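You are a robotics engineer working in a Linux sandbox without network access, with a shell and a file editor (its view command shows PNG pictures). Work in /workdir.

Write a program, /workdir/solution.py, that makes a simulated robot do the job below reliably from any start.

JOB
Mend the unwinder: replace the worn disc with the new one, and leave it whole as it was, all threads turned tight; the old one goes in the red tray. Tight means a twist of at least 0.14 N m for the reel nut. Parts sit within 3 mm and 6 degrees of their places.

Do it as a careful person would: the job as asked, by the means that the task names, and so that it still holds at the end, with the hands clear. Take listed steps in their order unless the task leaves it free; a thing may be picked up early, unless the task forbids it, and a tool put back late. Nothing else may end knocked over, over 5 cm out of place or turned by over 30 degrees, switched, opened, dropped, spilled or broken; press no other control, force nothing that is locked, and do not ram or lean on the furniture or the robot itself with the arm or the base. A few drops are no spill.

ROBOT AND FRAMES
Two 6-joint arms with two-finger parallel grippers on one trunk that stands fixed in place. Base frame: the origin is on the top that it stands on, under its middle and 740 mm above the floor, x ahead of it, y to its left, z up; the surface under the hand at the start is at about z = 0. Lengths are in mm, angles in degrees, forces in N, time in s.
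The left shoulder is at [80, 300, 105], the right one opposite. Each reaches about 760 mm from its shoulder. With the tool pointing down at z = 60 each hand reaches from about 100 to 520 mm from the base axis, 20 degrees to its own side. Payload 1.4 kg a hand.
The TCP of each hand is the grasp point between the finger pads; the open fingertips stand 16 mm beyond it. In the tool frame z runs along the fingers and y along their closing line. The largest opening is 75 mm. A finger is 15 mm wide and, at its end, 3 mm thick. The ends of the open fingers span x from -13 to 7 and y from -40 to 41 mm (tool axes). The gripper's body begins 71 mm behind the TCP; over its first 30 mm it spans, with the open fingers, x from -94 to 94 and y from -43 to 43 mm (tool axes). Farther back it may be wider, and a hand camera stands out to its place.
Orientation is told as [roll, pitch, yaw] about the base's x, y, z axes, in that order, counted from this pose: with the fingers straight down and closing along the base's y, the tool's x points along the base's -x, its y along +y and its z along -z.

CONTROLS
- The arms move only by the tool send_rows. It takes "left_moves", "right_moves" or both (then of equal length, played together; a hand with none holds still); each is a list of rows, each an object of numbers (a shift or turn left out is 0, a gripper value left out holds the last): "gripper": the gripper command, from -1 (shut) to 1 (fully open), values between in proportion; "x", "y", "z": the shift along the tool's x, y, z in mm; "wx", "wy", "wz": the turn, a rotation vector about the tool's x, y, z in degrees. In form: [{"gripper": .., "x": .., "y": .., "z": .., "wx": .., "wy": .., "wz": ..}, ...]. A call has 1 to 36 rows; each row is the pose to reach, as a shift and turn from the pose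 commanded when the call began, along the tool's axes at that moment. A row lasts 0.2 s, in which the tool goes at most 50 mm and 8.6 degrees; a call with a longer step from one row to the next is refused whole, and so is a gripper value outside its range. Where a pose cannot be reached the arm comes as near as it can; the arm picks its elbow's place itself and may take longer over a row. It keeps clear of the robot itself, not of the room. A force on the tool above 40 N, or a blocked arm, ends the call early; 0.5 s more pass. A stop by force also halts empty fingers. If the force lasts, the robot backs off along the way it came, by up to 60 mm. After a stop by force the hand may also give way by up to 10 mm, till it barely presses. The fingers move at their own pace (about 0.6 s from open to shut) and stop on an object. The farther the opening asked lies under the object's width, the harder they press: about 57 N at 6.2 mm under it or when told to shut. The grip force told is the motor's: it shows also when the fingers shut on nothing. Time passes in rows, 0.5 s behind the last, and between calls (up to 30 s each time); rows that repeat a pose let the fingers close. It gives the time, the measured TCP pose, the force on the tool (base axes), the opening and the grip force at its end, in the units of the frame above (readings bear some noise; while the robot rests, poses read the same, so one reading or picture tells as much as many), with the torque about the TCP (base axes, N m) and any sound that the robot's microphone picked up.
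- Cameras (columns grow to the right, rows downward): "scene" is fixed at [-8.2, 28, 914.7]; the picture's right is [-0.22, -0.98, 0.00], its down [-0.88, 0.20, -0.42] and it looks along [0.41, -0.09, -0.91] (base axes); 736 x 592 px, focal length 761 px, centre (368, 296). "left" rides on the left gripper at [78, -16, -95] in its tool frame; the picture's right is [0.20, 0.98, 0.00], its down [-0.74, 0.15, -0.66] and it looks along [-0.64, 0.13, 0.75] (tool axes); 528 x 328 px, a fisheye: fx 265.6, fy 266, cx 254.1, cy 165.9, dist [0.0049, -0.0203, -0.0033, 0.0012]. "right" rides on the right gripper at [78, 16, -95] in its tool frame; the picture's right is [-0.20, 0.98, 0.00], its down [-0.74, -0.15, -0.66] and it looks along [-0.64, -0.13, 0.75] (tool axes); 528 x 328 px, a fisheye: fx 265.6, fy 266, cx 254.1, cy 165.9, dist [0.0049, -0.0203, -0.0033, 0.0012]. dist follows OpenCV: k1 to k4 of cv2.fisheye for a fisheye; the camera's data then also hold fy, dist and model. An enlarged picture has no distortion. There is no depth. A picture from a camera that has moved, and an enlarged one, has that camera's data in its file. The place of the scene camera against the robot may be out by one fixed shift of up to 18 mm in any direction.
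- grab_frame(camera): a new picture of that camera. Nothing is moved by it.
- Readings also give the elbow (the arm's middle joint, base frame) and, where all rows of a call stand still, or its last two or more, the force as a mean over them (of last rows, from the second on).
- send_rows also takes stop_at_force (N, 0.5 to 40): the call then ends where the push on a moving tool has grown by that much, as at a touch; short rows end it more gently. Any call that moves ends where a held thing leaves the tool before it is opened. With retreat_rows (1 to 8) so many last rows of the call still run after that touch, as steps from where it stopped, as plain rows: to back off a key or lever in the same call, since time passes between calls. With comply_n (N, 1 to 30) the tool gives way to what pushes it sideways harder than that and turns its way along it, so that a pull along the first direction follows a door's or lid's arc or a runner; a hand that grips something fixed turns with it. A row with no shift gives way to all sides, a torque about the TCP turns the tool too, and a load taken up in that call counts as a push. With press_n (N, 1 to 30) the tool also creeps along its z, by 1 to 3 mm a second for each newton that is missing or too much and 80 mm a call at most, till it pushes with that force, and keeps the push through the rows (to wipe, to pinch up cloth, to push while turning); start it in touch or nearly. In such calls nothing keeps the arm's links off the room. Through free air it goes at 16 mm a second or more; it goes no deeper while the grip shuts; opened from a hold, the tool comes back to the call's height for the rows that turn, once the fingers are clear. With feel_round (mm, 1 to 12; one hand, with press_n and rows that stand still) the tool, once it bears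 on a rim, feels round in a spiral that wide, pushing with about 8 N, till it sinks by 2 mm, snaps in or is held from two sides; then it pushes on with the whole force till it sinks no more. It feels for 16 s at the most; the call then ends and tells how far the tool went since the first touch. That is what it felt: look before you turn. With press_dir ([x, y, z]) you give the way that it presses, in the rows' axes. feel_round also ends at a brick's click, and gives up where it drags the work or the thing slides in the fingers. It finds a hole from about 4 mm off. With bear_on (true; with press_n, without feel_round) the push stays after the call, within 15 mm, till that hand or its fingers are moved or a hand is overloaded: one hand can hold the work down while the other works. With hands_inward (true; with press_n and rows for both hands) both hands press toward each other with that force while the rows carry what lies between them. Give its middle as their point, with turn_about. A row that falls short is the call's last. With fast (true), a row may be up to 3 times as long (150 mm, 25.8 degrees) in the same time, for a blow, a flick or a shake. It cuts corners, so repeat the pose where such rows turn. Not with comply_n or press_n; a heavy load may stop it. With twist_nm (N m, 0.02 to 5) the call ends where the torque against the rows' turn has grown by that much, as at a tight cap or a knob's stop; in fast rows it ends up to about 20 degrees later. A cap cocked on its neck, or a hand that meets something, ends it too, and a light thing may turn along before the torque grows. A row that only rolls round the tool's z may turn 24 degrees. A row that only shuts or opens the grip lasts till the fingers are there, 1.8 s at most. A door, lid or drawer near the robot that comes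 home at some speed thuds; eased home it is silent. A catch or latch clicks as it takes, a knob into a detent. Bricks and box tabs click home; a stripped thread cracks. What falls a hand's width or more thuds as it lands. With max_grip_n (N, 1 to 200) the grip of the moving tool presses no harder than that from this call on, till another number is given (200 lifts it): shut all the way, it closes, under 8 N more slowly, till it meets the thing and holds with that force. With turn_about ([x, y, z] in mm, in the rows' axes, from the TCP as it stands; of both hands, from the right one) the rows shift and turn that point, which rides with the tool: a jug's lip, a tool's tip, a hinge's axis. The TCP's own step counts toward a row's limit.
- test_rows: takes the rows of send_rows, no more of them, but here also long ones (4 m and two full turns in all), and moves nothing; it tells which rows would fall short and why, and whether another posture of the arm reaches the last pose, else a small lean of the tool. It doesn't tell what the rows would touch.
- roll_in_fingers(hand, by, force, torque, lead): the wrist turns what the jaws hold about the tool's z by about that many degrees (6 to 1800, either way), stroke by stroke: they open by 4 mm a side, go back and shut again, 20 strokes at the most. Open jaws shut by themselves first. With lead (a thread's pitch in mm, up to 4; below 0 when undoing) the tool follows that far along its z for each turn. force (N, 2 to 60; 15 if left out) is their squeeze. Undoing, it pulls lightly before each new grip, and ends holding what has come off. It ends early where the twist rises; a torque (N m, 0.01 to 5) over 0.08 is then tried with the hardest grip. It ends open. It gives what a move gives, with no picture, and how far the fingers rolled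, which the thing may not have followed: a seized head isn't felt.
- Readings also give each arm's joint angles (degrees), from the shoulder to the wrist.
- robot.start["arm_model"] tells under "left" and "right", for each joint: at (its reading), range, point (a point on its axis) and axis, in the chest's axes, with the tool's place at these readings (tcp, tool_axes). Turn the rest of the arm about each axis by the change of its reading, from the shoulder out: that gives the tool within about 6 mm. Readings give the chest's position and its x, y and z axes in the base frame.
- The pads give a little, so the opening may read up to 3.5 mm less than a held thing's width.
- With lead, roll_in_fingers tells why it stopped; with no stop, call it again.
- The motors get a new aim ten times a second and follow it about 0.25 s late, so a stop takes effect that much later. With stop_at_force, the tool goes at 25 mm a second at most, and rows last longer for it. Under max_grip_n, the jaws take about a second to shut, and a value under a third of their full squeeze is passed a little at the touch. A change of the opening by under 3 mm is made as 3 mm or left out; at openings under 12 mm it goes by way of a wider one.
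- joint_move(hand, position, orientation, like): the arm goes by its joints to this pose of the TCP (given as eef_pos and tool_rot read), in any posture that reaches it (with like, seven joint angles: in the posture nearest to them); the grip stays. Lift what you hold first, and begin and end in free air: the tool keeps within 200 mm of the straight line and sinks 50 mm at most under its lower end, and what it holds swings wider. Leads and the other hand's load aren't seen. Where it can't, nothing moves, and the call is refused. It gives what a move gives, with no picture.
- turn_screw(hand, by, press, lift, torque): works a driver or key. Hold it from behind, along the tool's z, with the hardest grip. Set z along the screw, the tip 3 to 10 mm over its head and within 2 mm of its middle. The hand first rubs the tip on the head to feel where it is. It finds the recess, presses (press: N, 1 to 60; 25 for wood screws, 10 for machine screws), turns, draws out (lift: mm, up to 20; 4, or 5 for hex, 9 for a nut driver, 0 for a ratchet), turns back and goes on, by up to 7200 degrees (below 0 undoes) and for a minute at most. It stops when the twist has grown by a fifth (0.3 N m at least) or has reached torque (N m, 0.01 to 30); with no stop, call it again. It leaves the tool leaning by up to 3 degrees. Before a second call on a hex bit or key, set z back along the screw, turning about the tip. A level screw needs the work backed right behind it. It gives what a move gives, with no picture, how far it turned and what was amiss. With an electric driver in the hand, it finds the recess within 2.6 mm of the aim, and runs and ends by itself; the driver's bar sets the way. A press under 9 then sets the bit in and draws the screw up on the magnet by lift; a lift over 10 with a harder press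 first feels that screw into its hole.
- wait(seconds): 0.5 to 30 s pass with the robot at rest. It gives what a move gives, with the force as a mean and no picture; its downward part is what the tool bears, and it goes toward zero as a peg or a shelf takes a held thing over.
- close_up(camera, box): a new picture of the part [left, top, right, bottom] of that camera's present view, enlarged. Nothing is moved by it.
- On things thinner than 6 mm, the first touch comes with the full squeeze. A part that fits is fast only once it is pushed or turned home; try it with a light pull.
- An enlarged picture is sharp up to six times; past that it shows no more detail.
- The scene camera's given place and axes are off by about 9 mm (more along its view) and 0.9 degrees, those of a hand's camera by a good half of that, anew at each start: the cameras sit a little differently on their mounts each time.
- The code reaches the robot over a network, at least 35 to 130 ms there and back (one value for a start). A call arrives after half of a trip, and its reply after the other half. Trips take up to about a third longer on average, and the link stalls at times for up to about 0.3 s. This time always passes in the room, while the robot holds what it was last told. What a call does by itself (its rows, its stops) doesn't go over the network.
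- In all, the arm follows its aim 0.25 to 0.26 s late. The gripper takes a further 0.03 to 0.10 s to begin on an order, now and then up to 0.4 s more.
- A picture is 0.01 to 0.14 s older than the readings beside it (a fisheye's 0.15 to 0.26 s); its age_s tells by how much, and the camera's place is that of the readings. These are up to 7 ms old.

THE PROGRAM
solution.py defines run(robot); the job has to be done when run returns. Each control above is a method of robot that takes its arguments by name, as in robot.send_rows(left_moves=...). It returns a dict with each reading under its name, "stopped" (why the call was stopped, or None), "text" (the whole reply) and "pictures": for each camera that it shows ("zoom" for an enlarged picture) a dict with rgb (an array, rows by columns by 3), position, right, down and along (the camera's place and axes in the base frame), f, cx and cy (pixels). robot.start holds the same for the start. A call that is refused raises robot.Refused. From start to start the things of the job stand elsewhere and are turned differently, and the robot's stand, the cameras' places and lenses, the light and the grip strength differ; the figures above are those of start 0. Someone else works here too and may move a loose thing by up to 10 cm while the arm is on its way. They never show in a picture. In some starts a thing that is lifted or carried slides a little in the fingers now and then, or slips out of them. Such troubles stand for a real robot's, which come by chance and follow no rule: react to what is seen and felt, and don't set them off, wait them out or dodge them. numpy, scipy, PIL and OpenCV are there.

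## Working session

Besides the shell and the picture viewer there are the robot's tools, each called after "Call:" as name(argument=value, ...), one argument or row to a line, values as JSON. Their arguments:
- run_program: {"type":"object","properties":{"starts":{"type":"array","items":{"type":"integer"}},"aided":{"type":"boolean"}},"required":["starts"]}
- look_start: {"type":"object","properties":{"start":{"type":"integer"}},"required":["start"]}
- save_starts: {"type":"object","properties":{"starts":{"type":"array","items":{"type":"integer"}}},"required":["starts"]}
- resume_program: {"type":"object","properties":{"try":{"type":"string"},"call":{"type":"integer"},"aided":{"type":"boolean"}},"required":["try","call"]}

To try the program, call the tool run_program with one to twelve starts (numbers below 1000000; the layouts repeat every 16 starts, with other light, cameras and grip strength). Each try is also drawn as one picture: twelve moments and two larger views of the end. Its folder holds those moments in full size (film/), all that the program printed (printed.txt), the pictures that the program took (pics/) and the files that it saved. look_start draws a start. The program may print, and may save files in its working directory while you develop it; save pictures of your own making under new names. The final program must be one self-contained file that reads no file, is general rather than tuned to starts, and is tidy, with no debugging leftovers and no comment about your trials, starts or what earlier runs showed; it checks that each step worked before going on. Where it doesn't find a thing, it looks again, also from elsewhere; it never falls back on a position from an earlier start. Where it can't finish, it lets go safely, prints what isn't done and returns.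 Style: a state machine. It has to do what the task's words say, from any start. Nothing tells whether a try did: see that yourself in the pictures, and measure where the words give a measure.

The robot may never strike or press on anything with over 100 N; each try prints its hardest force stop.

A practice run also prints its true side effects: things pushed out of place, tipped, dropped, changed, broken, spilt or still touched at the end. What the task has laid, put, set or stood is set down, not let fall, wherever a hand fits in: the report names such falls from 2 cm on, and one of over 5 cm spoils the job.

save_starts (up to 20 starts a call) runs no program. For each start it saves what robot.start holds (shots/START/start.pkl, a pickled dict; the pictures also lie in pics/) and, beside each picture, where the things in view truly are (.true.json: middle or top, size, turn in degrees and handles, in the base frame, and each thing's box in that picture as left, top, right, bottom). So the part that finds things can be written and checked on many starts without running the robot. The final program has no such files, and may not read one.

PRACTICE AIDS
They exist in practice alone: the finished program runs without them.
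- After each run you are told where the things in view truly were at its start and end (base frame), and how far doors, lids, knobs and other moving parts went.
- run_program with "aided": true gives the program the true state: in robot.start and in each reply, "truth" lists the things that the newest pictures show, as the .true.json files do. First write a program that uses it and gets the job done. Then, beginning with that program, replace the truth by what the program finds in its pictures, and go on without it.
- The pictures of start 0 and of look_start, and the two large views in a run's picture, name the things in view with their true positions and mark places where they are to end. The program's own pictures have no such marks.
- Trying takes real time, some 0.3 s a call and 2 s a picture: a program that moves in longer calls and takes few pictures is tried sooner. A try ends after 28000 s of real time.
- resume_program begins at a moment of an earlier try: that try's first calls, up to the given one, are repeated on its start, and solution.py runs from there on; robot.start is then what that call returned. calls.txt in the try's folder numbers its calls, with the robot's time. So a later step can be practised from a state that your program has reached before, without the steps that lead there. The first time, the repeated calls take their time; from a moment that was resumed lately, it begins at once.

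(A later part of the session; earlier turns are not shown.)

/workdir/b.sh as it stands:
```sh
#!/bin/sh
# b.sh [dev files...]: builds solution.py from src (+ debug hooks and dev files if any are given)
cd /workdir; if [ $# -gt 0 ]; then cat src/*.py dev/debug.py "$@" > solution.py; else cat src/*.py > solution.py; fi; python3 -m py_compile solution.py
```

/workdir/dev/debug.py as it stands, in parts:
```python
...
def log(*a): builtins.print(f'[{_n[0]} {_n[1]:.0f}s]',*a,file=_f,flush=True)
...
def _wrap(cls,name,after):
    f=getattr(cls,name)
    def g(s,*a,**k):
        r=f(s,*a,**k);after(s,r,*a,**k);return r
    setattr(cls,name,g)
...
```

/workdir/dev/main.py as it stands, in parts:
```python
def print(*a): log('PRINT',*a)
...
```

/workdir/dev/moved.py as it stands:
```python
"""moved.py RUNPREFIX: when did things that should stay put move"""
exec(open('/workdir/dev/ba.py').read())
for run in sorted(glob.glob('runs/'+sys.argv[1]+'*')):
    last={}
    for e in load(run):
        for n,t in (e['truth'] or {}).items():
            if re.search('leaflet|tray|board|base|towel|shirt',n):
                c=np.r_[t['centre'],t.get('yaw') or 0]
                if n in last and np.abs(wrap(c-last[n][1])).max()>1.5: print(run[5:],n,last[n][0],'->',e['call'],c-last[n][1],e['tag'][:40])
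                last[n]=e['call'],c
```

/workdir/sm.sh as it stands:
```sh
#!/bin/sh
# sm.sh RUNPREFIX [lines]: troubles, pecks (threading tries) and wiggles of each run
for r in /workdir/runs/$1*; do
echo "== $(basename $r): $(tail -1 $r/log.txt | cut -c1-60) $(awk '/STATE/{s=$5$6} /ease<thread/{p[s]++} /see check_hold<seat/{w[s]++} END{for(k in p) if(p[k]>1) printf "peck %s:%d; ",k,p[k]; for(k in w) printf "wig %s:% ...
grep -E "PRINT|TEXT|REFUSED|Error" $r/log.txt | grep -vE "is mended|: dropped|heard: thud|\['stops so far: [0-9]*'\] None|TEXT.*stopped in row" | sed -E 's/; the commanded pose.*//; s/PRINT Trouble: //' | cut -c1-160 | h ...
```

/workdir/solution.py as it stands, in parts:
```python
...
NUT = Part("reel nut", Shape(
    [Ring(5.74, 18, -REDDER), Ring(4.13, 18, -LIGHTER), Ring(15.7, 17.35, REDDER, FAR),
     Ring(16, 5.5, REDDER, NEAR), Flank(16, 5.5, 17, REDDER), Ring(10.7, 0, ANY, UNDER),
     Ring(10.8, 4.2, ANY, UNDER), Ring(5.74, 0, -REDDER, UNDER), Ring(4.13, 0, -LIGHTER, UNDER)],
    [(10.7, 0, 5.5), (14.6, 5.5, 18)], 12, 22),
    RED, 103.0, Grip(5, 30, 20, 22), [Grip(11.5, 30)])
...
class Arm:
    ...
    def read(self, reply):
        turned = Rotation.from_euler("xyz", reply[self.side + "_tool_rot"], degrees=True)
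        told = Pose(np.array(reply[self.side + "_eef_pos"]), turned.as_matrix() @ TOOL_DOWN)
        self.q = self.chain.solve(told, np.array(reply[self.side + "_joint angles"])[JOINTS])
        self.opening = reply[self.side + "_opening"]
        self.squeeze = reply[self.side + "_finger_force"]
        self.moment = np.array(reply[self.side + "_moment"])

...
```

Call:
run_program(
  starts=[47,48,49,50,51,52,53,56],
  aided=true,
)

```text
start 47: the program crashed; ended at 0 s after 0 calls; force stops 0; side effects: none; picture: runs/022_start47/film.png
truly, at the start (base frame, mm): unwinder base middle [293.0, 79.0, 59.0], turned -36.0 degrees; new disc middle [419.0, 375.0, 21.0], turned 73.0 degrees; string reel middle [293.0, 79.0, 70.0], turned -36.0 degrees; centring bush middle [293.0, 79.0, 93.0], turned -36.0 degrees; reel nut middle [293.0, 79.0, 112.0], turned -36.0 degrees; red tray top [428.0, -149.0, 4.0], turned 97.0 degrees; spares board middle [419.0, 375.0, 8.0], turned -107.0 degrees; red t-shirt middle [417.0, -444.0, 32.0], its own corners (two of the hem, then the upper outer ends) [[496.0, -440.0, 1.0], [424.0, -448.0, 1.0], [368.0, -346.0, 1.0], [472.0, -521.0, 1.0]], the middle of its top edge [333.0, -422.0, 5.0], 21% lying open; red tray middle [428.0, -149.0, 15.0], turned -83.0 degrees; unwinder leaflet middle [650.0, 47.0, 133.0], turned -96.0 degrees; towel middle [405.0, 679.0, 22.0], its own corners [[314.0, 662.0, 4.0], [368.0, 728.0, 4.0], [354.0, 763.0, 13.0], [534.0, 588.0, 10.0]], 25% lying open
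truly, at the end (base frame, mm): unwinder base middle [293.0, 79.0, 59.0], turned -36.0 degrees; new disc middle [419.0, 375.0, 21.0], turned 73.0 degrees; string reel middle [293.0, 79.0, 70.0], turned -36.0 degrees; centring bush middle [293.0, 79.0, 93.0], turned -36.0 degrees; reel nut middle [293.0, 79.0, 112.0], turned -36.0 degrees; red tray top [428.0, -149.0, 4.0], turned 97.0 degrees; spares board middle [419.0, 375.0, 8.0], turned -107.0 degrees; red t-shirt middle [417.0, -444.0, 32.0], its own corners (two of the hem, then the upper outer ends) [[496.0, -440.0, 1.0], [424.0, -448.0, 1.0], [368.0, -346.0, 1.0], [472.0, -521.0, 1.0]], the middle of its top edge [333.0, -422.0, 5.0], 21% lying open; red tray middle [428.0, -149.0, 15.0], turned -83.0 degrees; unwinder leaflet middle [650.0, 47.0, 133.0], turned -96.0 degrees; towel middle [405.0, 679.0, 22.0], its own corners [[314.0, 662.0, 4.0], [368.0, 728.0, 4.0], [354.0, 763.0, 13.0], [534.0, 588.0, 10.0]], 25% lying open
Traceback (most recent call last):
  File "solution.py", line 2095, in <module>
    _wrap(NutTurner,'is_free',lambda s,r:log('FREE',r,round(s.height,2)))
    ~~~~~^^^^^^^^^^^^^^^^^^^^^^^^^^^^^^^^^^^^^^^^^^^^^^^^^^^^^^^^^^^^^^^^
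  File "solution.py", line 2041, in _wrap
    f=getattr(cls,name)
AttributeError: type object 'NutTurner' has no attribute 'is_free'

start 48: the program crashed; ended at 0 s after 0 calls; force stops 0; side effects: none; picture: runs/022_start48/film.png
truly, at the start (base frame, mm): unwinder base middle [370.0, 29.0, 59.0], turned -66.0 degrees; new disc middle [352.0, 233.0, 21.0], turned 79.0 degrees; string reel middle [370.0, 29.0, 70.0], turned -66.0 degrees; centring bush middle [370.0, 29.0, 93.0], turned -66.0 degrees; reel nut middle [370.0, 29.0, 112.0], turned -66.0 degrees; red tray top [337.0, -252.0, 4.0], turned 79.0 degrees; spares board middle [352.0, 233.0, 8.0], turned -101.0 degrees; red tray middle [337.0, -252.0, 15.0], turned -101.0 degrees; towel middle [355.0, 529.0, 22.0], its own corners [[264.0, 512.0, 4.0], [318.0, 578.0, 4.0], [304.0, 613.0, 13.0], [484.0, 438.0, 10.0]], 25% lying open; red t-shirt middle [367.0, -594.0, 32.0], its own corners (two of the hem, then the upper outer ends) [[446.0, -590.0, 1.0], [374.0, -598.0, 1.0], [318.0, -496.0, 1.0], [422.0, -671.0, 1.0]], the middle of its top edge [283.0, -572.0, 5.0], 21% lying open; unwinder leaflet middle [615.0, -23.0, 133.0], turned -88.0 degrees
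truly, at the end (base frame, mm): unwinder base middle [370.0, 29.0, 59.0], turned -66.0 degrees; new disc middle [352.0, 233.0, 21.0], turned 79.0 degrees; string reel middle [370.0, 29.0, 70.0], turned -66.0 degrees; centring bush middle [370.0, 29.0, 93.0], turned -66.0 degrees; reel nut middle [370.0, 29.0, 112.0], turned -66.0 degrees; red tray top [337.0, -252.0, 4.0], turned 79.0 degrees; spares board middle [352.0, 233.0, 8.0], turned -101.0 degrees; red tray middle [337.0, -252.0, 15.0], turned -101.0 degrees; towel middle [355.0, 529.0, 22.0], its own corners [[264.0, 512.0, 4.0], [318.0, 578.0, 4.0], [304.0, 613.0, 13.0], [484.0, 438.0, 10.0]], 25% lying open; red t-shirt middle [367.0, -594.0, 32.0], its own corners (two of the hem, then the upper outer ends) [[446.0, -590.0, 1.0], [374.0, -598.0, 1.0], [318.0, -496.0, 1.0], [422.0, -671.0, 1.0]], the middle of its top edge [283.0, -572.0, 5.0], 21% lying open; unwinder leaflet middle [615.0, -23.0, 133.0], turned -88.0 degrees
Traceback (most recent call last):
  File "solution.py", line 2095, in <module>
    _wrap(NutTurner,'is_free',lambda s,r:log('FREE',r,round(s.height,2)))
    ~~~~~^^^^^^^^^^^^^^^^^^^^^^^^^^^^^^^^^^^^^^^^^^^^^^^^^^^^^^^^^^^^^^^^
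  File "solution.py", line 2041, in _wrap
    f=getattr(cls,name)
AttributeError: type object 'NutTurner' has no attribute 'is_free'

start 49: the program crashed; ended at 0 s after 0 calls; force stops 0; side effects: none; picture: runs/022_start49/film.png
truly, at the start (base frame, mm): unwinder base middle [290.0, 98.0, 59.0], turned -118.0 degrees; new disc middle [422.0, 391.0, 21.0], turned 92.0 degrees; string reel middle [290.0, 98.0, 70.0], turned -118.0 degrees; centring bush middle [290.0, 98.0, 93.0], turned -118.0 degrees; reel nut middle [290.0, 98.0, 112.0], turned -118.0 degrees; red tray top [377.0, -103.0, 4.0], turned 116.0 degrees; spares board middle [422.0, 391.0, 8.0], turned -88.0 degrees; red t-shirt middle [417.0, -444.0, 32.0], its own corners (two of the hem, then the upper outer ends) [[496.0, -440.0, 1.0], [424.0, -448.0, 1.0], [368.0, -346.0, 1.0], [472.0, -521.0, 1.0]], the middle of its top edge [333.0, -422.0, 5.0], 21% lying open; red tray middle [377.0, -103.0, 15.0], turned -64.0 degrees; unwinder leaflet middle [624.0, 126.0, 133.0], turned -86.0 degrees; towel middle [405.0, 679.0, 22.0], its own corners [[314.0, 662.0, 4.0], [368.0, 728.0, 4.0], [354.0, 763.0, 13.0], [534.0, 588.0, 10.0]], 25% lying open
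truly, at the end (base frame, mm): unwinder base middle [290.0, 98.0, 59.0], turned -118.0 degrees; new disc middle [422.0, 391.0, 21.0], turned 92.0 degrees; string reel middle [290.0, 98.0, 70.0], turned -118.0 degrees; centring bush middle [290.0, 98.0, 93.0], turned -118.0 degrees; reel nut middle [290.0, 98.0, 112.0], turned -118.0 degrees; red tray top [377.0, -103.0, 4.0], turned 116.0 degrees; spares board middle [422.0, 391.0, 8.0], turned -88.0 degrees; red t-shirt middle [417.0, -444.0, 32.0], its own corners (two of the hem, then the upper outer ends) [[496.0, -440.0, 1.0], [424.0, -448.0, 1.0], [368.0, -346.0, 1.0], [472.0, -521.0, 1.0]], the middle of its top edge [333.0, -422.0, 5.0], 21% lying open; red tray middle [377.0, -103.0, 15.0], turned -64.0 degrees; unwinder leaflet middle [624.0, 126.0, 133.0], turned -86.0 degrees; towel middle [405.0, 679.0, 22.0], its own corners [[314.0, 662.0, 4.0], [368.0, 728.0, 4.0], [354.0, 763.0, 13.0], [534.0, 588.0, 10.0]], 25% lying open
Traceback (most recent call last):
  File "solution.py", line 2095, in <module>
    _wrap(NutTurner,'is_free',lambda s,r:log('FREE',r,round(s.height,2)))
    ~~~~~^^^^^^^^^^^^^^^^^^^^^^^^^^^^^^^^^^^^^^^^^^^^^^^^^^^^^^^^^^^^^^^^
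  File "solution.py", line 2041, in _wrap
    f=getattr(cls,name)
AttributeError: type object 'NutTurner' has no attribute 'is_free'

start 50: the program crashed; ended at 0 s after 0 calls; force stops 0; side effects: none; picture: runs/022_start50/film.png
truly, at the start (base frame, mm): unwinder base middle [293.0, 83.0, 59.0], turned -143.0 degrees; new disc middle [386.0, 301.0, 21.0], turned 107.0 degrees; string reel middle [293.0, 83.0, 70.0], turned -143.0 degrees; centring bush middle [293.0, 83.0, 93.0], turned -143.0 degrees; reel nut middle [293.0, 83.0, 112.0], turned -143.0 degrees; red tray top [388.0, -259.0, 4.0], turned 83.0 degrees; spares board middle [386.0, 301.0, 8.0], turned -73.0 degrees; red tray middle [388.0, -259.0, 15.0], turned -97.0 degrees; red t-shirt middle [367.0, -544.0, 32.0], its own corners (two of the hem, then the upper outer ends) [[446.0, -540.0, 1.0], [374.0, -548.0, 1.0], [318.0, -446.0, 1.0], [422.0, -621.0, 1.0]], the middle of its top edge [283.0, -522.0, 5.0], 21% lying open; towel middle [355.0, 579.0, 22.0], its own corners [[264.0, 562.0, 4.0], [318.0, 628.0, 4.0], [304.0, 663.0, 13.0], [484.0, 488.0, 10.0]], 25% lying open; unwinder leaflet middle [595.0, 12.0, 133.0], turned -90.0 degrees
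truly, at the end (base frame, mm): unwinder base middle [293.0, 83.0, 59.0], turned -143.0 degrees; new disc middle [386.0, 301.0, 21.0], turned 107.0 degrees; string reel middle [293.0, 83.0, 70.0], turned -143.0 degrees; centring bush middle [293.0, 83.0, 93.0], turned -143.0 degrees; reel nut middle [293.0, 83.0, 112.0], turned -143.0 degrees; red tray top [388.0, -259.0, 4.0], turned 83.0 degrees; spares board middle [386.0, 301.0, 8.0], turned -73.0 degrees; red tray middle [388.0, -259.0, 15.0], turned -97.0 degrees; red t-shirt middle [367.0, -544.0, 32.0], its own corners (two of the hem, then the upper outer ends) [[446.0, -540.0, 1.0], [374.0, -548.0, 1.0], [318.0, -446.0, 1.0], [422.0, -621.0, 1.0]], the middle of its top edge [283.0, -522.0, 5.0], 21% lying open; towel middle [355.0, 579.0, 22.0], its own corners [[264.0, 562.0, 4.0], [318.0, 628.0, 4.0], [304.0, 663.0, 13.0], [484.0, 488.0, 10.0]], 25% lying open; unwinder leaflet middle [595.0, 12.0, 133.0], turned -90.0 degrees
Traceback (most recent call last):
  File "solution.py", line 2095, in <module>
    _wrap(NutTurner,'is_free',lambda s,r:log('FREE',r,round(s.height,2)))
    ~~~~~^^^^^^^^^^^^^^^^^^^^^^^^^^^^^^^^^^^^^^^^^^^^^^^^^^^^^^^^^^^^^^^^
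  File "solution.py", line 2041, in _wrap
    f=getattr(cls,name)
AttributeError: type object 'NutTurner' has no attribute 'is_free'

start 51: the program crashed; ended at 0 s after 0 calls; force stops 0; side effects: none; picture: runs/022_start51/film.png
truly, at the start (base frame, mm): unwinder base middle [297.0, -123.0, 59.0], turned -79.0 degrees; new disc middle [303.0, 182.0, 21.0], turned 66.0 degrees; string reel middle [297.0, -123.0, 70.0], turned -79.0 degrees; centring bush middle [297.0, -123.0, 93.0], turned -79.0 degrees; reel nut middle [297.0, -123.0, 112.0], turned -79.0 degrees; red tray top [290.0, -332.0, 4.0], turned 66.0 degrees; red tray middle [290.0, -332.0, 15.0], turned -114.0 degrees; spares board middle [303.0, 182.0, 8.0], turned -114.0 degrees; towel middle [305.0, 479.0, 22.0], its own corners [[214.0, 462.0, 4.0], [268.0, 528.0, 4.0], [254.0, 563.0, 13.0], [434.0, 388.0, 10.0]], 25% lying open; unwinder leaflet middle [520.0, -76.0, 133.0], turned -89.0 degrees; red t-shirt middle [317.0, -644.0, 32.0], its own corners (two of the hem, then the upper outer ends) [[396.0, -640.0, 1.0], [324.0, -648.0, 1.0], [268.0, -546.0, 1.0], [372.0, -721.0, 1.0]], the middle of its top edge [233.0, -622.0, 5.0], 21% lying open
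truly, at the end (base frame, mm): unwinder base middle [297.0, -123.0, 59.0], turned -79.0 degrees; new disc middle [303.0, 182.0, 21.0], turned 66.0 degrees; string reel middle [297.0, -123.0, 70.0], turned -79.0 degrees; centring bush middle [297.0, -123.0, 93.0], turned -79.0 degrees; reel nut middle [297.0, -123.0, 112.0], turned -79.0 degrees; red tray top [290.0, -332.0, 4.0], turned 66.0 degrees; red tray middle [290.0, -332.0, 15.0], turned -114.0 degrees; spares board middle [303.0, 182.0, 8.0], turned -114.0 degrees; towel middle [305.0, 479.0, 22.0], its own corners [[214.0, 462.0, 4.0], [268.0, 528.0, 4.0], [254.0, 563.0, 13.0], [434.0, 388.0, 10.0]], 25% lying open; unwinder leaflet middle [520.0, -76.0, 133.0], turned -89.0 degrees; red t-shirt middle [317.0, -644.0, 32.0], its own corners (two of the hem, then the upper outer ends) [[396.0, -640.0, 1.0], [324.0, -648.0, 1.0], [268.0, -546.0, 1.0], [372.0, -721.0, 1.0]], the middle of its top edge [233.0, -622.0, 5.0], 21% lying open
Traceback (most recent call last):
  File "solution.py", line 2095, in <module>
    _wrap(NutTurner,'is_free',lambda s,r:log('FREE',r,round(s.height,2)))
    ~~~~~^^^^^^^^^^^^^^^^^^^^^^^^^^^^^^^^^^^^^^^^^^^^^^^^^^^^^^^^^^^^^^^^
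  File "solution.py", line 2041, in _wrap
    f=getattr(cls,name)
AttributeError: type object 'NutTurner' has no attribute 'is_free'

start 52: the program crashed; ended at 0 s after 0 calls; force stops 0; side effects: none; picture: runs/022_start52/film.png
truly, at the start (base frame, mm): unwinder base middle [303.0, -49.0, 59.0], turned -152.0 degrees; new disc middle [470.0, 254.0, 21.0], turned 79.0 degrees; string reel middle [303.0, -49.0, 70.0], turned -152.0 degrees; centring bush middle [303.0, -49.0, 93.0], turned -152.0 degrees; reel nut middle [303.0, -49.0, 112.0], turned -152.0 degrees; red tray top [378.0, -255.0, 4.0], turned 114.0 degrees; red tray middle [378.0, -255.0, 15.0], turned -66.0 degrees; spares board middle [470.0, 254.0, 8.0], turned -101.0 degrees; towel middle [405.0, 529.0, 22.0], its own corners [[314.0, 512.0, 4.0], [368.0, 578.0, 4.0], [354.0, 613.0, 13.0], [534.0, 438.0, 10.0]], 25% lying open; unwinder leaflet middle [643.0, -114.0, 133.0], turned -92.0 degrees; red t-shirt middle [417.0, -594.0, 32.0], its own corners (two of the hem, then the upper outer ends) [[496.0, -590.0, 1.0], [424.0, -598.0, 1.0], [368.0, -496.0, 1.0], [472.0, -671.0, 1.0]], the middle of its top edge [333.0, -572.0, 5.0], 21% lying open
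truly, at the end (base frame, mm): unwinder base middle [303.0, -49.0, 59.0], turned -152.0 degrees; new disc middle [470.0, 254.0, 21.0], turned 79.0 degrees; string reel middle [303.0, -49.0, 70.0], turned -152.0 degrees; centring bush middle [303.0, -49.0, 93.0], turned -152.0 degrees; reel nut middle [303.0, -49.0, 112.0], turned -152.0 degrees; red tray top [378.0, -255.0, 4.0], turned 114.0 degrees; red tray middle [378.0, -255.0, 15.0], turned -66.0 degrees; spares board middle [470.0, 254.0, 8.0], turned -101.0 degrees; towel middle [405.0, 529.0, 22.0], its own corners [[314.0, 512.0, 4.0], [368.0, 578.0, 4.0], [354.0, 613.0, 13.0], [534.0, 438.0, 10.0]], 25% lying open; unwinder leaflet middle [643.0, -114.0, 133.0], turned -92.0 degrees; red t-shirt middle [417.0, -594.0, 32.0], its own corners (two of the hem, then the upper outer ends) [[496.0, -590.0, 1.0], [424.0, -598.0, 1.0], [368.0, -496.0, 1.0], [472.0, -671.0, 1.0]], the middle of its top edge [333.0, -572.0, 5.0], 21% lying open
Traceback (most recent call last):
  File "solution.py", line 2095, in <module>
    _wrap(NutTurner,'is_free',lambda s,r:log('FREE',r,round(s.height,2)))
    ~~~~~^^^^^^^^^^^^^^^^^^^^^^^^^^^^^^^^^^^^^^^^^^^^^^^^^^^^^^^^^^^^^^^^
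  File "solution.py", line 2041, in _wrap
    f=getattr(cls,name)
AttributeError: type object 'NutTurner' has no attribute 'is_free'

start 53: the program crashed; ended at 0 s after 0 calls; force stops 0; side effects: none; picture: runs/022_start53/film.png
truly, at the start (base frame, mm): unwinder base middle [351.0, -148.0, 59.0], turned -73.0 degrees; new disc middle [358.0, 78.0, 21.0], turned 101.0 degrees; string reel middle [351.0, -148.0, 70.0], turned -73.0 degrees; centring bush middle [351.0, -148.0, 93.0], turned -73.0 degrees; reel nut middle [351.0, -148.0, 112.0], turned -73.0 degrees; worn disc middle [351.0, -148.0, 35.0], turned -73.0 degrees; red tray top [311.0, -410.0, 4.0], turned 70.0 degrees; towel middle [305.0, 379.0, 22.0], its own corners [[214.0, 362.0, 4.0], [268.0, 428.0, 4.0], [254.0, 463.0, 13.0], [434.0, 288.0, 10.0]], 25% lying open; unwinder leaflet middle [557.0, -260.0, 133.0], turned -87.0 degrees; red tray middle [311.0, -410.0, 15.0], turned -110.0 degrees; spares board middle [358.0, 78.0, 8.0], turned -79.0 degrees
truly, at the end (base frame, mm): unwinder base middle [351.0, -148.0, 59.0], turned -73.0 degrees; new disc middle [358.0, 78.0, 21.0], turned 101.0 degrees; string reel middle [351.0, -148.0, 70.0], turned -73.0 degrees; centring bush middle [351.0, -148.0, 93.0], turned -73.0 degrees; reel nut middle [351.0, -148.0, 112.0], turned -73.0 degrees; worn disc middle [351.0, -148.0, 35.0], turned -73.0 degrees; red tray top [311.0, -410.0, 4.0], turned 70.0 degrees; towel middle [305.0, 379.0, 22.0], its own corners [[214.0, 362.0, 4.0], [268.0, 428.0, 4.0], [254.0, 463.0, 13.0], [434.0, 288.0, 10.0]], 25% lying open; unwinder leaflet middle [557.0, -260.0, 133.0], turned -87.0 degrees; red tray middle [311.0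, -410.0, 15.0], turned -110.0 degrees; spares board middle [358.0, 78.0, 8.0], turned -79.0 degrees
Traceback (most recent call last):
  File "solution.py", line 2095, in <module>
    _wrap(NutTurner,'is_free',lambda s,r:log('FREE',r,round(s.height,2)))
    ~~~~~^^^^^^^^^^^^^^^^^^^^^^^^^^^^^^^^^^^^^^^^^^^^^^^^^^^^^^^^^^^^^^^^
  File "solution.py", line 2041, in _wrap
    f=getattr(cls,name)
AttributeError: type object 'NutTurner' has no attribute 'is_free'

start 56: the program crashed; ended at 0 s after 0 calls; force stops 0; side effects: none; picture: runs/022_start56/film.png
truly, at the start (base frame, mm): unwinder base middle [224.0, -139.0, 59.0], turned -163.0 degrees; new disc middle [317.0, 64.0, 21.0], turned 83.0 degrees; string reel middle [224.0, -139.0, 70.0], turned -163.0 degrees; centring bush middle [224.0, -139.0, 93.0], turned -163.0 degrees; reel nut middle [224.0, -139.0, 112.0], turned -163.0 degrees; red tray top [360.0, -469.0, 4.0], turned 115.0 degrees; towel middle [355.0, 379.0, 22.0], its own corners [[264.0, 362.0, 4.0], [318.0, 428.0, 4.0], [304.0, 463.0, 13.0], [484.0, 288.0, 10.0]], 25% lying open; red tray middle [360.0, -469.0, 15.0], turned -65.0 degrees; unwinder leaflet middle [621.0, -156.0, 133.0], turned -89.0 degrees; spares board middle [317.0, 64.0, 8.0], turned -97.0 degrees
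truly, at the end (base frame, mm): unwinder base middle [224.0, -139.0, 59.0], turned -163.0 degrees; new disc middle [317.0, 64.0, 21.0], turned 83.0 degrees; string reel middle [224.0, -139.0, 70.0], turned -163.0 degrees; centring bush middle [224.0, -139.0, 93.0], turned -163.0 degrees; reel nut middle [224.0, -139.0, 112.0], turned -163.0 degrees; red tray top [360.0, -469.0, 4.0], turned 115.0 degrees; towel middle [355.0, 379.0, 22.0], its own corners [[264.0, 362.0, 4.0], [318.0, 428.0, 4.0], [304.0, 463.0, 13.0], [484.0, 288.0, 10.0]], 25% lying open; red tray middle [360.0, -469.0, 15.0], turned -65.0 degrees; unwinder leaflet middle [621.0, -156.0, 133.0], turned -89.0 degrees; spares board middle [317.0, 64.0, 8.0], turned -97.0 degrees
Traceback (most recent call last):
  File "solution.py", line 2095, in <module>
    _wrap(NutTurner,'is_free',lambda s,r:log('FREE',r,round(s.height,2)))
    ~~~~~^^^^^^^^^^^^^^^^^^^^^^^^^^^^^^^^^^^^^^^^^^^^^^^^^^^^^^^^^^^^^^^^
  File "solution.py", line 2041, in _wrap
    f=getattr(cls,name)
AttributeError: type object 'NutTurner' has no attribute 'is_free'
```

```bash
cd /workdir && grep -n "is_free\|draw_off" dev/*.py src/*.py | cut -c1-160; python3 - <<'E'
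s=open('/workdir/dev/debug.py').read()
import re
s=re.sub(r"_wrap\(NutTurner,'is_free'.*","_wrap(NutTurner,'draw_off',lambda s,r:log('FREE',r,round(s.bench.stack.get(NUT,0),2)))",s)
open('/workdir/dev/debug.py','w').write(s)
E
echo 'python3 -c "import runpy,os;os.chdir(\"/tmp\");runpy.run_path(\"/workdir/solution.py\")[\"run\"];print(\"imports\")"' >> b.sh; ./b.sh dev/main.py; diff -r src_bak_021 src | grep -c '^[<>]'; grep -n "failures" src/70_job.py | head -3
```

```text
dev/main.py:15:_wrap(NutTurner,'is_free',lambda s,r:log('FREE',r,round(s.height,2)))
src/60_hands.py:264:    def draw_off(self):
src/70_job.py:125:            if turner.height > THREAD_START - 3 and turner.draw_off():
102
18:        self.failures = 0  # in the present state
27:        while self.states and self.failures < self.TRIES:
30:                if self.failures:Traceback (most recent call last):
  File "<string>", line 1, in <module>
    import runpy,os;os.chdir("/tmp");runpy.run_path("/workdir/solution.py")["run"];print("imports")
                                     ~~~~~~~~~~~~~~^^^^^^^^^^^^^^^^^^^^^^^^
  File "<frozen runpy>", line 294, in run_path
  File "<frozen runpy>", line 98, in _run_module_code
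  File "<frozen runpy>", line 88, in _run_code
  File "/workdir/solution.py", line 2095, in <module>
    _wrap(NutTurner,'is_free',lambda s,r:log('FREE',r,round(s.height,2)))
    ~~~~~^^^^^^^^^^^^^^^^^^^^^^^^^^^^^^^^^^^^^^^^^^^^^^^^^^^^^^^^^^^^^^^^
  File "/workdir/solution.py", line 2041, in _wrap
    f=getattr(cls,name)
AttributeError: type object 'NutTurner' has no attribute 'is_free'
```

```bash
cd /workdir && python3 - <<'E'
import re
s=open('/workdir/dev/main.py').read()
s=re.sub(r"_wrap\(NutTurner,'is_free'.*","_wrap(NutTurner,'draw_off',lambda s,r:log('FREE',r,round(s.bench.stack.get(NUT,0),2)))",s)
open('/workdir/dev/main.py','w').write(s)
E
./b.sh dev/main.py; tail -3 b.sh | cut -c1-100
```

```text
imports
# b.sh [dev files...]: builds solution.py from src (+ debug hooks and dev files if any are given)
cd /workdir; if [ $# -gt 0 ]; then cat src/*.py dev/debug.py "$@" > solution.py; else cat src/*.py >
python3 -c "import runpy,os;os.chdir(\"/tmp\");runpy.run_path(\"/workdir/solution.py\")[\"run\"];pri
```

Call:
run_program(
  starts=[47,48,49,50,51,52,53,56],
  aided=true,
)

```text
start 47: the program ran to its end; ended at 1368 s after 933 calls; force stops 0; side effects: none; picture: runs/023_start47/film.png
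truly, at the start (base frame, mm): unwinder base middle [293.0, 79.0, 59.0], turned -36.0 degrees; new disc middle [419.0, 375.0, 21.0], turned 73.0 degrees; string reel middle [293.0, 79.0, 70.0], turned -36.0 degrees; centring bush middle [293.0, 79.0, 93.0], turned -36.0 degrees; reel nut middle [293.0, 79.0, 112.0], turned -36.0 degrees; red tray top [428.0, -149.0, 4.0], turned 97.0 degrees; spares board middle [419.0, 375.0, 8.0], turned -107.0 degrees; red t-shirt middle [417.0, -444.0, 32.0], its own corners (two of the hem, then the upper outer ends) [[496.0, -440.0, 1.0], [424.0, -448.0, 1.0], [368.0, -346.0, 1.0], [472.0, -521.0, 1.0]], the middle of its top edge [333.0, -422.0, 5.0], 21% lying open; red tray middle [428.0, -149.0, 15.0], turned -83.0 degrees; unwinder leaflet middle [650.0, 47.0, 133.0], turned -96.0 degrees; towel middle [405.0, 679.0, 22.0], its own corners [[314.0, 662.0, 4.0], [368.0, 728.0, 4.0], [354.0, 763.0, 13.0], [534.0, 588.0, 10.0]], 25% lying open
truly, at the end (base frame, mm): unwinder base middle [293.0, 79.0, 59.0], turned -36.0 degrees; new disc middle [293.0, 79.0, 35.0], turned 19.0 degrees; reel hub middle [293.0, 79.0, 54.0], turned -40.0 degrees; string reel middle [294.0, 79.0, 70.0], turned -36.0 degrees; centring bush middle [294.0, 79.0, 92.0], turned -38.0 degrees; reel nut middle [293.0, 79.0, 111.0], turned 77.0 degrees; worn disc middle [427.0, -152.0, 9.0], turned -85.0 degrees; red tray top [428.0, -149.0, 4.0], turned 97.0 degrees; red t-shirt middle [417.0, -444.0, 32.0], its own corners (two of the hem, then the upper outer ends) [[496.0, -440.0, 1.0], [424.0, -448.0, 1.0], [368.0, -346.0, 1.0], [472.0, -521.0, 1.0]], the middle of its top edge [333.0, -422.0, 5.0], 21% lying open; spares board middle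 [419.0, 375.0, 8.0], turned -107.0 degrees; red tray middle [428.0, -149.0, 15.0], turned -83.0 degrees; towel middle [405.0, 679.0, 22.0], its own corners [[314.0, 662.0, 4.0], [368.0, 728.0, 4.0], [354.0, 763.0, 13.0], [534.0, 588.0, 10.0]], 25% lying open

start 48: the program ran to its end; ended at 1590 s after 1159 calls; force stops 0; side effects: none; picture: runs/023_start48/film.png
truly, at the start (base frame, mm): unwinder base middle [370.0, 29.0, 59.0], turned -66.0 degrees; new disc middle [352.0, 233.0, 21.0], turned 79.0 degrees; string reel middle [370.0, 29.0, 70.0], turned -66.0 degrees; centring bush middle [370.0, 29.0, 93.0], turned -66.0 degrees; reel nut middle [370.0, 29.0, 112.0], turned -66.0 degrees; red tray top [337.0, -252.0, 4.0], turned 79.0 degrees; spares board middle [352.0, 233.0, 8.0], turned -101.0 degrees; red tray middle [337.0, -252.0, 15.0], turned -101.0 degrees; towel middle [355.0, 529.0, 22.0], its own corners [[264.0, 512.0, 4.0], [318.0, 578.0, 4.0], [304.0, 613.0, 13.0], [484.0, 438.0, 10.0]], 25% lying open; red t-shirt middle [367.0, -594.0, 32.0], its own corners (two of the hem, then the upper outer ends) [[446.0, -590.0, 1.0], [374.0, -598.0, 1.0], [318.0, -496.0, 1.0], [422.0, -671.0, 1.0]], the middle of its top edge [283.0, -572.0, 5.0], 21% lying open; unwinder leaflet middle [615.0, -23.0, 133.0], turned -88.0 degrees
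truly, at the end (base frame, mm): unwinder base middle [355.0, 41.0, 59.0], turned -61.0 degrees; new disc middle [355.0, 40.0, 34.0], turned 51.0 degrees; reel hub middle [355.0, 41.0, 54.0], turned -66.0 degrees; string reel middle [355.0, 41.0, 70.0], turned -63.0 degrees; centring bush middle [356.0, 41.0, 92.0], turned -68.0 degrees; reel nut middle [355.0, 41.0, 111.0], turned 62.0 degrees; worn disc middle [339.0, -253.0, 9.0], turned -123.0 degrees; red tray top [337.0, -252.0, 4.0], turned 79.0 degrees; red tray middle [337.0, -252.0, 15.0], turned -101.0 degrees; spares board middle [352.0, 233.0, 8.0], turned -101.0 degrees; towel middle [355.0, 529.0, 22.0], its own corners [[264.0, 512.0, 4.0], [318.0, 578.0, 4.0], [304.0, 613.0, 13.0], [484.0, 438.0, 10.0]], 25% lying open; red t-shirt middle [367.0, -594.0, 32.0], its own corners (two of the hem, then the upper outer ends) [[446.0, -590.0, 1.0], [374.0, -598.0, 1.0], [318.0, -496.0, 1.0], [422.0, -671.0, 1.0]], the middle of its top edge [283.0, -572.0, 5.0], 21% lying open

start 49: the program ran to its end; ended at 1202 s after 845 calls; force stops 0; side effects: none; picture: runs/023_start49/film.png
truly, at the start (base frame, mm): unwinder base middle [290.0, 98.0, 59.0], turned -118.0 degrees; new disc middle [422.0, 391.0, 21.0], turned 92.0 degrees; string reel middle [290.0, 98.0, 70.0], turned -118.0 degrees; centring bush middle [290.0, 98.0, 93.0], turned -118.0 degrees; reel nut middle [290.0, 98.0, 112.0], turned -118.0 degrees; red tray top [377.0, -103.0, 4.0], turned 116.0 degrees; spares board middle [422.0, 391.0, 8.0], turned -88.0 degrees; red t-shirt middle [417.0, -444.0, 32.0], its own corners (two of the hem, then the upper outer ends) [[496.0, -440.0, 1.0], [424.0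, -448.0, 1.0], [368.0, -346.0, 1.0], [472.0, -521.0, 1.0]], the middle of its top edge [333.0, -422.0, 5.0], 21% lying open; red tray middle [377.0, -103.0, 15.0], turned -64.0 degrees; unwinder leaflet middle [624.0, 126.0, 133.0], turned -86.0 degrees; towel middle [405.0, 679.0, 22.0], its own corners [[314.0, 662.0, 4.0], [368.0, 728.0, 4.0], [354.0, 763.0, 13.0], [534.0, 588.0, 10.0]], 25% lying open
truly, at the end (base frame, mm): unwinder base middle [290.0, 98.0, 59.0], turned -118.0 degrees; new disc middle [290.0, 98.0, 34.0], turned 69.0 degrees; reel hub middle [290.0, 98.0, 54.0], turned -118.0 degrees; string reel middle [290.0, 98.0, 70.0], turned -118.0 degrees; centring bush middle [291.0, 98.0, 92.0], turned -118.0 degrees; reel nut middle [290.0, 98.0, 111.0], turned -23.0 degrees; worn disc middle [375.0, -106.0, 9.0], turned -167.0 degrees; red tray top [377.0, -103.0, 4.0], turned 116.0 degrees; red t-shirt middle [417.0, -444.0, 32.0], its own corners (two of the hem, then the upper outer ends) [[496.0, -440.0, 1.0], [424.0, -448.0, 1.0], [368.0, -346.0, 1.0], [472.0, -521.0, 1.0]], the middle of its top edge [333.0, -422.0, 5.0], 21% lying open; spares board middle [422.0, 391.0, 8.0], turned -88.0 degrees; red tray middle [377.0, -103.0, 15.0], turned -64.0 degrees; towel middle [405.0, 679.0, 22.0], its own corners [[314.0, 662.0, 4.0], [368.0, 728.0, 4.0], [354.0, 763.0, 13.0], [534.0, 588.0, 10.0]], 25% lying open; unwinder leaflet middle [624.0, 126.0, 133.0], turned -86.0 degrees

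start 50: the program ran to its end; ended at 1315 s after 910 calls; force stops 0; side effects: none; picture: runs/023_start50/film.png
truly, at the start (base frame, mm): unwinder base middle [293.0, 83.0, 59.0], turned -143.0 degrees; new disc middle [386.0, 301.0, 21.0], turned 107.0 degrees; string reel middle [293.0, 83.0, 70.0], turned -143.0 degrees; centring bush middle [293.0, 83.0, 93.0], turned -143.0 degrees; reel nut middle [293.0, 83.0, 112.0], turned -143.0 degrees; red tray top [388.0, -259.0, 4.0], turned 83.0 degrees; spares board middle [386.0, 301.0, 8.0], turned -73.0 degrees; red tray middle [388.0, -259.0, 15.0], turned -97.0 degrees; red t-shirt middle [367.0, -544.0, 32.0], its own corners (two of the hem, then the upper outer ends) [[446.0, -540.0, 1.0], [374.0, -548.0, 1.0], [318.0, -446.0, 1.0], [422.0, -621.0, 1.0]], the middle of its top edge [283.0, -522.0, 5.0], 21% lying open; towel middle [355.0, 579.0, 22.0], its own corners [[264.0, 562.0, 4.0], [318.0, 628.0, 4.0], [304.0, 663.0, 13.0], [484.0, 488.0, 10.0]], 25% lying open; unwinder leaflet middle [595.0, 12.0, 133.0], turned -90.0 degrees
truly, at the end (base frame, mm): unwinder base middle [293.0, 83.0, 59.0], turned -143.0 degrees; new disc middle [293.0, 83.0, 35.0], turned 66.0 degrees; reel hub middle [293.0, 84.0, 54.0], turned -145.0 degrees; string reel middle [294.0, 84.0, 70.0], turned -144.0 degrees; centring bush middle [293.0, 84.0, 92.0], turned -144.0 degrees; reel nut middle [293.0, 83.0, 111.0], turned -26.0 degrees; worn disc middle [391.0, -261.0, 9.0], turned 148.0 degrees; red tray top [388.0, -259.0, 4.0], turned 83.0 degrees; spares board middle [386.0, 301.0, 8.0], turned -73.0 degrees; red tray middle [388.0, -259.0, 15.0], turned -97.0 degrees; red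 t-shirt middle [367.0, -544.0, 32.0], its own corners (two of the hem, then the upper outer ends) [[446.0, -540.0, 1.0], [374.0, -548.0, 1.0], [318.0, -446.0, 1.0], [422.0, -621.0, 1.0]], the middle of its top edge [283.0, -522.0, 5.0], 21% lying open; towel middle [355.0, 579.0, 22.0], its own corners [[264.0, 562.0, 4.0], [318.0, 628.0, 4.0], [304.0, 663.0, 13.0], [484.0, 488.0, 10.0]], 25% lying open

start 51: the program ran to its end; ended at 1291 s after 928 calls; force stops 0; side effects: none; picture: runs/023_start51/film.png
truly, at the start (base frame, mm): unwinder base middle [297.0, -123.0, 59.0], turned -79.0 degrees; new disc middle [303.0, 182.0, 21.0], turned 66.0 degrees; string reel middle [297.0, -123.0, 70.0], turned -79.0 degrees; centring bush middle [297.0, -123.0, 93.0], turned -79.0 degrees; reel nut middle [297.0, -123.0, 112.0], turned -79.0 degrees; red tray top [290.0, -332.0, 4.0], turned 66.0 degrees; red tray middle [290.0, -332.0, 15.0], turned -114.0 degrees; spares board middle [303.0, 182.0, 8.0], turned -114.0 degrees; towel middle [305.0, 479.0, 22.0], its own corners [[214.0, 462.0, 4.0], [268.0, 528.0, 4.0], [254.0, 563.0, 13.0], [434.0, 388.0, 10.0]], 25% lying open; unwinder leaflet middle [520.0, -76.0, 133.0], turned -89.0 degrees; red t-shirt middle [317.0, -644.0, 32.0], its own corners (two of the hem, then the upper outer ends) [[396.0, -640.0, 1.0], [324.0, -648.0, 1.0], [268.0, -546.0, 1.0], [372.0, -721.0, 1.0]], the middle of its top edge [233.0, -622.0, 5.0], 21% lying open
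truly, at the end (base frame, mm): unwinder base middle [297.0, -123.0, 59.0], turned -79.0 degrees; new disc middle [297.0, -123.0, 34.0], turned 31.0 degrees; string reel middle [297.0, -124.0, 70.0], turned -74.0 degrees; centring bush middle [297.0, -124.0, 92.0], turned -73.0 degrees; reel nut middle [297.0, -123.0, 111.0], turned 21.0 degrees; worn disc middle [292.0, -333.0, 9.0], turned -94.0 degrees; red tray top [290.0, -332.0, 4.0], turned 66.0 degrees; red tray middle [290.0, -332.0, 15.0], turned -114.0 degrees; towel middle [305.0, 479.0, 22.0], its own corners [[214.0, 462.0, 4.0], [268.0, 528.0, 4.0], [254.0, 563.0, 13.0], [434.0, 388.0, 10.0]], 25% lying open; spares board middle [303.0, 182.0, 8.0], turned -114.0 degrees; red t-shirt middle [317.0, -644.0, 32.0], its own corners (two of the hem, then the upper outer ends) [[396.0, -640.0, 1.0], [324.0, -648.0, 1.0], [268.0, -546.0, 1.0], [372.0, -721.0, 1.0]], the middle of its top edge [233.0, -622.0, 5.0], 21% lying open; unwinder leaflet middle [520.0, -76.0, 133.0], turned -89.0 degrees

start 52: the program ran to its end; ended at 1375 s after 1033 calls; force stops 0; side effects: none; picture: runs/023_start52/film.png
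truly, at the start (base frame, mm): unwinder base middle [303.0, -49.0, 59.0], turned -152.0 degrees; new disc middle [470.0, 254.0, 21.0], turned 79.0 degrees; string reel middle [303.0, -49.0, 70.0], turned -152.0 degrees; centring bush middle [303.0, -49.0, 93.0], turned -152.0 degrees; reel nut middle [303.0, -49.0, 112.0], turned -152.0 degrees; red tray top [378.0, -255.0, 4.0], turned 114.0 degrees; red tray middle [378.0, -255.0, 15.0], turned -66.0 degrees; spares board middle [470.0, 254.0, 8.0], turned -101.0 degrees; towel middle [405.0, 529.0, 22.0], its own corners [[314.0, 512.0, 4.0], [368.0, 578.0, 4.0], [354.0, 613.0, 13.0], [534.0, 438.0, 10.0]], 25% lying open; unwinder leaflet middle [643.0, -114.0, 133.0], turned -92.0 degrees; red t-shirt middle [417.0, -594.0, 32.0], its own corners (two of the hem, then the upper outer ends) [[496.0, -590.0, 1.0], [424.0, -598.0, 1.0], [368.0, -496.0, 1.0], [472.0, -671.0, 1.0]], the middle of its top edge [333.0, -572.0, 5.0], 21% lying open
truly, at the end (base frame, mm): unwinder base middle [303.0, -49.0, 59.0], turned -152.0 degrees; new disc middle [303.0, -49.0, 35.0], turned 32.0 degrees; string reel middle [302.0, -50.0, 70.0], turned -152.0 degrees; centring bush middle [303.0, -50.0, 92.0], turned -150.0 degrees; reel nut middle [303.0, -49.0, 111.0], turned -21.0 degrees; worn disc middle [371.0, -256.0, 9.0], turned 173.0 degrees; red tray top [378.0, -255.0, 4.0], turned 114.0 degrees; red tray middle [378.0, -255.0, 15.0], turned -66.0 degrees; spares board middle [470.0, 254.0, 8.0], turned -101.0 degrees; towel middle [405.0, 529.0, 22.0], its own corners [[314.0, 512.0, 4.0], [368.0, 578.0, 4.0], [354.0, 613.0, 13.0], [534.0, 438.0, 10.0]], 25% lying open; red t-shirt middle [417.0, -594.0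, 32.0], its own corners (two of the hem, then the upper outer ends) [[496.0, -590.0, 1.0], [424.0, -598.0, 1.0], [368.0, -496.0, 1.0], [472.0, -671.0, 1.0]], the middle of its top edge [333.0, -572.0, 5.0], 21% lying open; unwinder leaflet middle [643.0, -114.0, 133.0], turned -92.0 degrees

start 53: the program ran to its end; ended at 1335 s after 889 calls; force stops 0; side effects: none; picture: runs/023_start53/film.png
truly, at the start (base frame, mm): unwinder base middle [351.0, -148.0, 59.0], turned -73.0 degrees; new disc middle [358.0, 78.0, 21.0], turned 101.0 degrees; string reel middle [351.0, -148.0, 70.0], turned -73.0 degrees; centring bush middle [351.0, -148.0, 93.0], turned -73.0 degrees; reel nut middle [351.0, -148.0, 112.0], turned -73.0 degrees; worn disc middle [351.0, -148.0, 35.0], turned -73.0 degrees; red tray top [311.0, -410.0, 4.0], turned 70.0 degrees; towel middle [305.0, 379.0, 22.0], its own corners [[214.0, 362.0, 4.0], [268.0, 428.0, 4.0], [254.0, 463.0, 13.0], [434.0, 288.0, 10.0]], 25% lying open; unwinder leaflet middle [557.0, -260.0, 133.0], turned -87.0 degrees; red tray middle [311.0, -410.0, 15.0], turned -110.0 degrees; spares board middle [358.0, 78.0, 8.0], turned -79.0 degrees
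truly, at the end (base frame, mm): unwinder base middle [351.0, -148.0, 59.0], turned -73.0 degrees; new disc middle [352.0, -148.0, 34.0], turned 68.0 degrees; string reel middle [352.0, -148.0, 70.0], turned -73.0 degrees; centring bush middle [352.0, -148.0, 92.0], turned -79.0 degrees; reel nut middle [351.0, -148.0, 111.0], turned 36.0 degrees; worn disc middle [314.0, -419.0, 9.0], turned -134.0 degrees; red tray top [310.0, -412.0, 4.0], turned 70.0 degrees; towel middle [305.0, 379.0, 22.0], its own corners [[214.0, 362.0, 4.0], [268.0, 428.0, 4.0], [254.0, 463.0, 13.0], [434.0, 288.0, 10.0]], 25% lying open; red tray middle [310.0, -412.0, 15.0], turned -110.0 degrees; unwinder leaflet middle [557.0, -260.0, 133.0], turned -87.0 degrees; spares board middle [358.0, 78.0, 8.0], turned -79.0 degrees; red t-shirt middle [317.0, -744.0, 32.0], its own corners (two of the hem, then the upper outer ends) [[396.0, -740.0, 1.0], [324.0, -748.0, 1.0], [268.0, -646.0, 1.0], [372.0, -821.0, 1.0]], the middle of its top edge [233.0, -722.0, 5.0], 21% lying open

start 56: the program ran to its end; ended at 1290 s after 923 calls; force stops 0; side effects: none; picture: runs/023_start56/film.png
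truly, at the start (base frame, mm): unwinder base middle [224.0, -139.0, 59.0], turned -163.0 degrees; new disc middle [317.0, 64.0, 21.0], turned 83.0 degrees; string reel middle [224.0, -139.0, 70.0], turned -163.0 degrees; centring bush middle [224.0, -139.0, 93.0], turned -163.0 degrees; reel nut middle [224.0, -139.0, 112.0], turned -163.0 degrees; red tray top [360.0, -469.0, 4.0], turned 115.0 degrees; towel middle [355.0, 379.0, 22.0], its own corners [[264.0, 362.0, 4.0], [318.0, 428.0, 4.0], [304.0, 463.0, 13.0], [484.0, 288.0, 10.0]], 25% lying open; red tray middle [360.0, -469.0, 15.0], turned -65.0 degrees; unwinder leaflet middle [621.0, -156.0, 133.0], turned -89.0 degrees; spares board middle [317.0, 64.0, 8.0], turned -97.0 degrees
truly, at the end (base frame, mm): unwinder base middle [224.0, -139.0, 59.0], turned -163.0 degrees; new disc middle [224.0, -139.0, 34.0], turned 29.0 degrees; string reel middle [224.0, -139.0, 70.0], turned -160.0 degrees; centring bush middle [224.0, -139.0, 92.0], turned -144.0 degrees; reel nut middle [224.0, -139.0, 111.0], turned -78.0 degrees; worn disc middle [360.0, -470.0, 9.0], turned 83.0 degrees; red tray top [360.0, -469.0, 4.0], turned 115.0 degrees; towel middle [355.0, 379.0, 22.0], its own corners [[264.0, 362.0, 4.0], [318.0, 428.0, 4.0], [304.0, 463.0, 13.0], [484.0, 288.0, 10.0]], 25% lying open; red tray middle [360.0, -469.0, 15.0], turned -65.0 degrees; spares board middle [317.0, 64.0, 8.0], turned -97.0 degrees; unwinder leaflet middle [621.0, -156.0, 133.0], turned -89.0 degrees; red t-shirt middle [367.0, -744.0, 32.0], its own corners (two of the hem, then the upper outer ends) [[446.0, -740.0, 1.0], [374.0, -748.0, 1.0], [318.0, -646.0, 1.0], [422.0, -821.0, 1.0]], the middle of its top edge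 [283.0, -722.0, 5.0], 21% lying open
```

```bash
cd /workdir && ./sm.sh 023; python3 dev/moved.py 023; for r in runs/023*; do grep -E "FREE True" -B1 $r/log.txt | head -1 | cut -c1-100; done
```

```text
== 023_start47: [933 1368s] END real 2192 wig reelreal:2;  TW 0.22 0.26 0.29 0.32 fr 0.03 NUT 103.5
== 023_start48: [1159 1590s] END real 2863 peck reelnut:3; peck newdisc:3; wig centringbush:1; wig reelreal:1;  TW 0.25 0.26 0.32 0.32 fr 0.044 NUT 101.08
[425 577s] the reel hub has slipped out of the fingers.
[724 1074s] the left arm was stopped: stopped in row 7 (left hand): the held thing left the tool
== 023_start49: [845 1202s] END real 2016 wig centringbush:1; wig reelreal:1;  TW 0.25 0.26 0.33 0.33 fr 0.038 NUT 103.15
== 023_start50: [910 1315s] END real 2326 wig reelreal:1;  TW 0.25 0.29 0.27 0.3 fr 0.032 NUT 101.68
== 023_start51: [928 1291s] END real 2333 wig reelreal:1;  TW 0.23 0.28 0.34 0.34 fr 0.035 NUT 101.5
[392 554s] the right arm was stopped: stopped in row 9 (right hand): the held thing left the tool
== 023_start52: [1033 1375s] END real 2497 wig centringbush:2; wig reelreal:1;  TW 0.23 0.29 0.33 0.34 fr 0.051 NUT 101.97
[652 940s] the reel nut is not to be seen from close by.
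== 023_start53: [889 1335s] END real 2214 peck centringbush:3; peck reelnut:3; wig centringbush:1;  TW 0.28 0.25 0.31 0.33 fr 0.032 NUT 103.51
== 023_start56: [923 1290s] END real 2330 wig centringbush:1; wig reelreal:1;  TW 0.22 0.31 0.33 0.4 fr 0.041 NUT 102.36
023_start48 unwinder base 424 -> 435 [-15.  12.   0.   5.] look_on_spindle<find_missing<park
023_start53 red tray 461 -> 468 [-1. -2.  0.  0.] sight<set_down<discard
[295 416s]   HOLD True reel nut [0.7 0.6 4.9] lean 11.1 roll 0.2
[311 422s]   HOLD True reel nut [1.  0.4 2.4] lean 14.7 roll -0.1
[257 347s]   HOLD True reel nut [1.1 1.8 4.6] lean 11.1 roll 0.0
[263 383s]   HOLD True reel nut [0.6 0.5 6.7] lean 11.1 roll 0.3
[256 364s]   HOLD True reel nut [-1.4  1.2  5.6] lean 12.2 roll 0.0
[313 408s]   HOLD True reel nut [-0.1 -0.4  6. ] lean 10.8 roll 0.2
[310 426s]   HOLD True reel nut [-1.9  2.5  3.4] lean 11.0 roll 0.1
[280 424s]   HOLD True reel nut [-1.8  1.1  5.2] lean 11.6 roll 0.1
```

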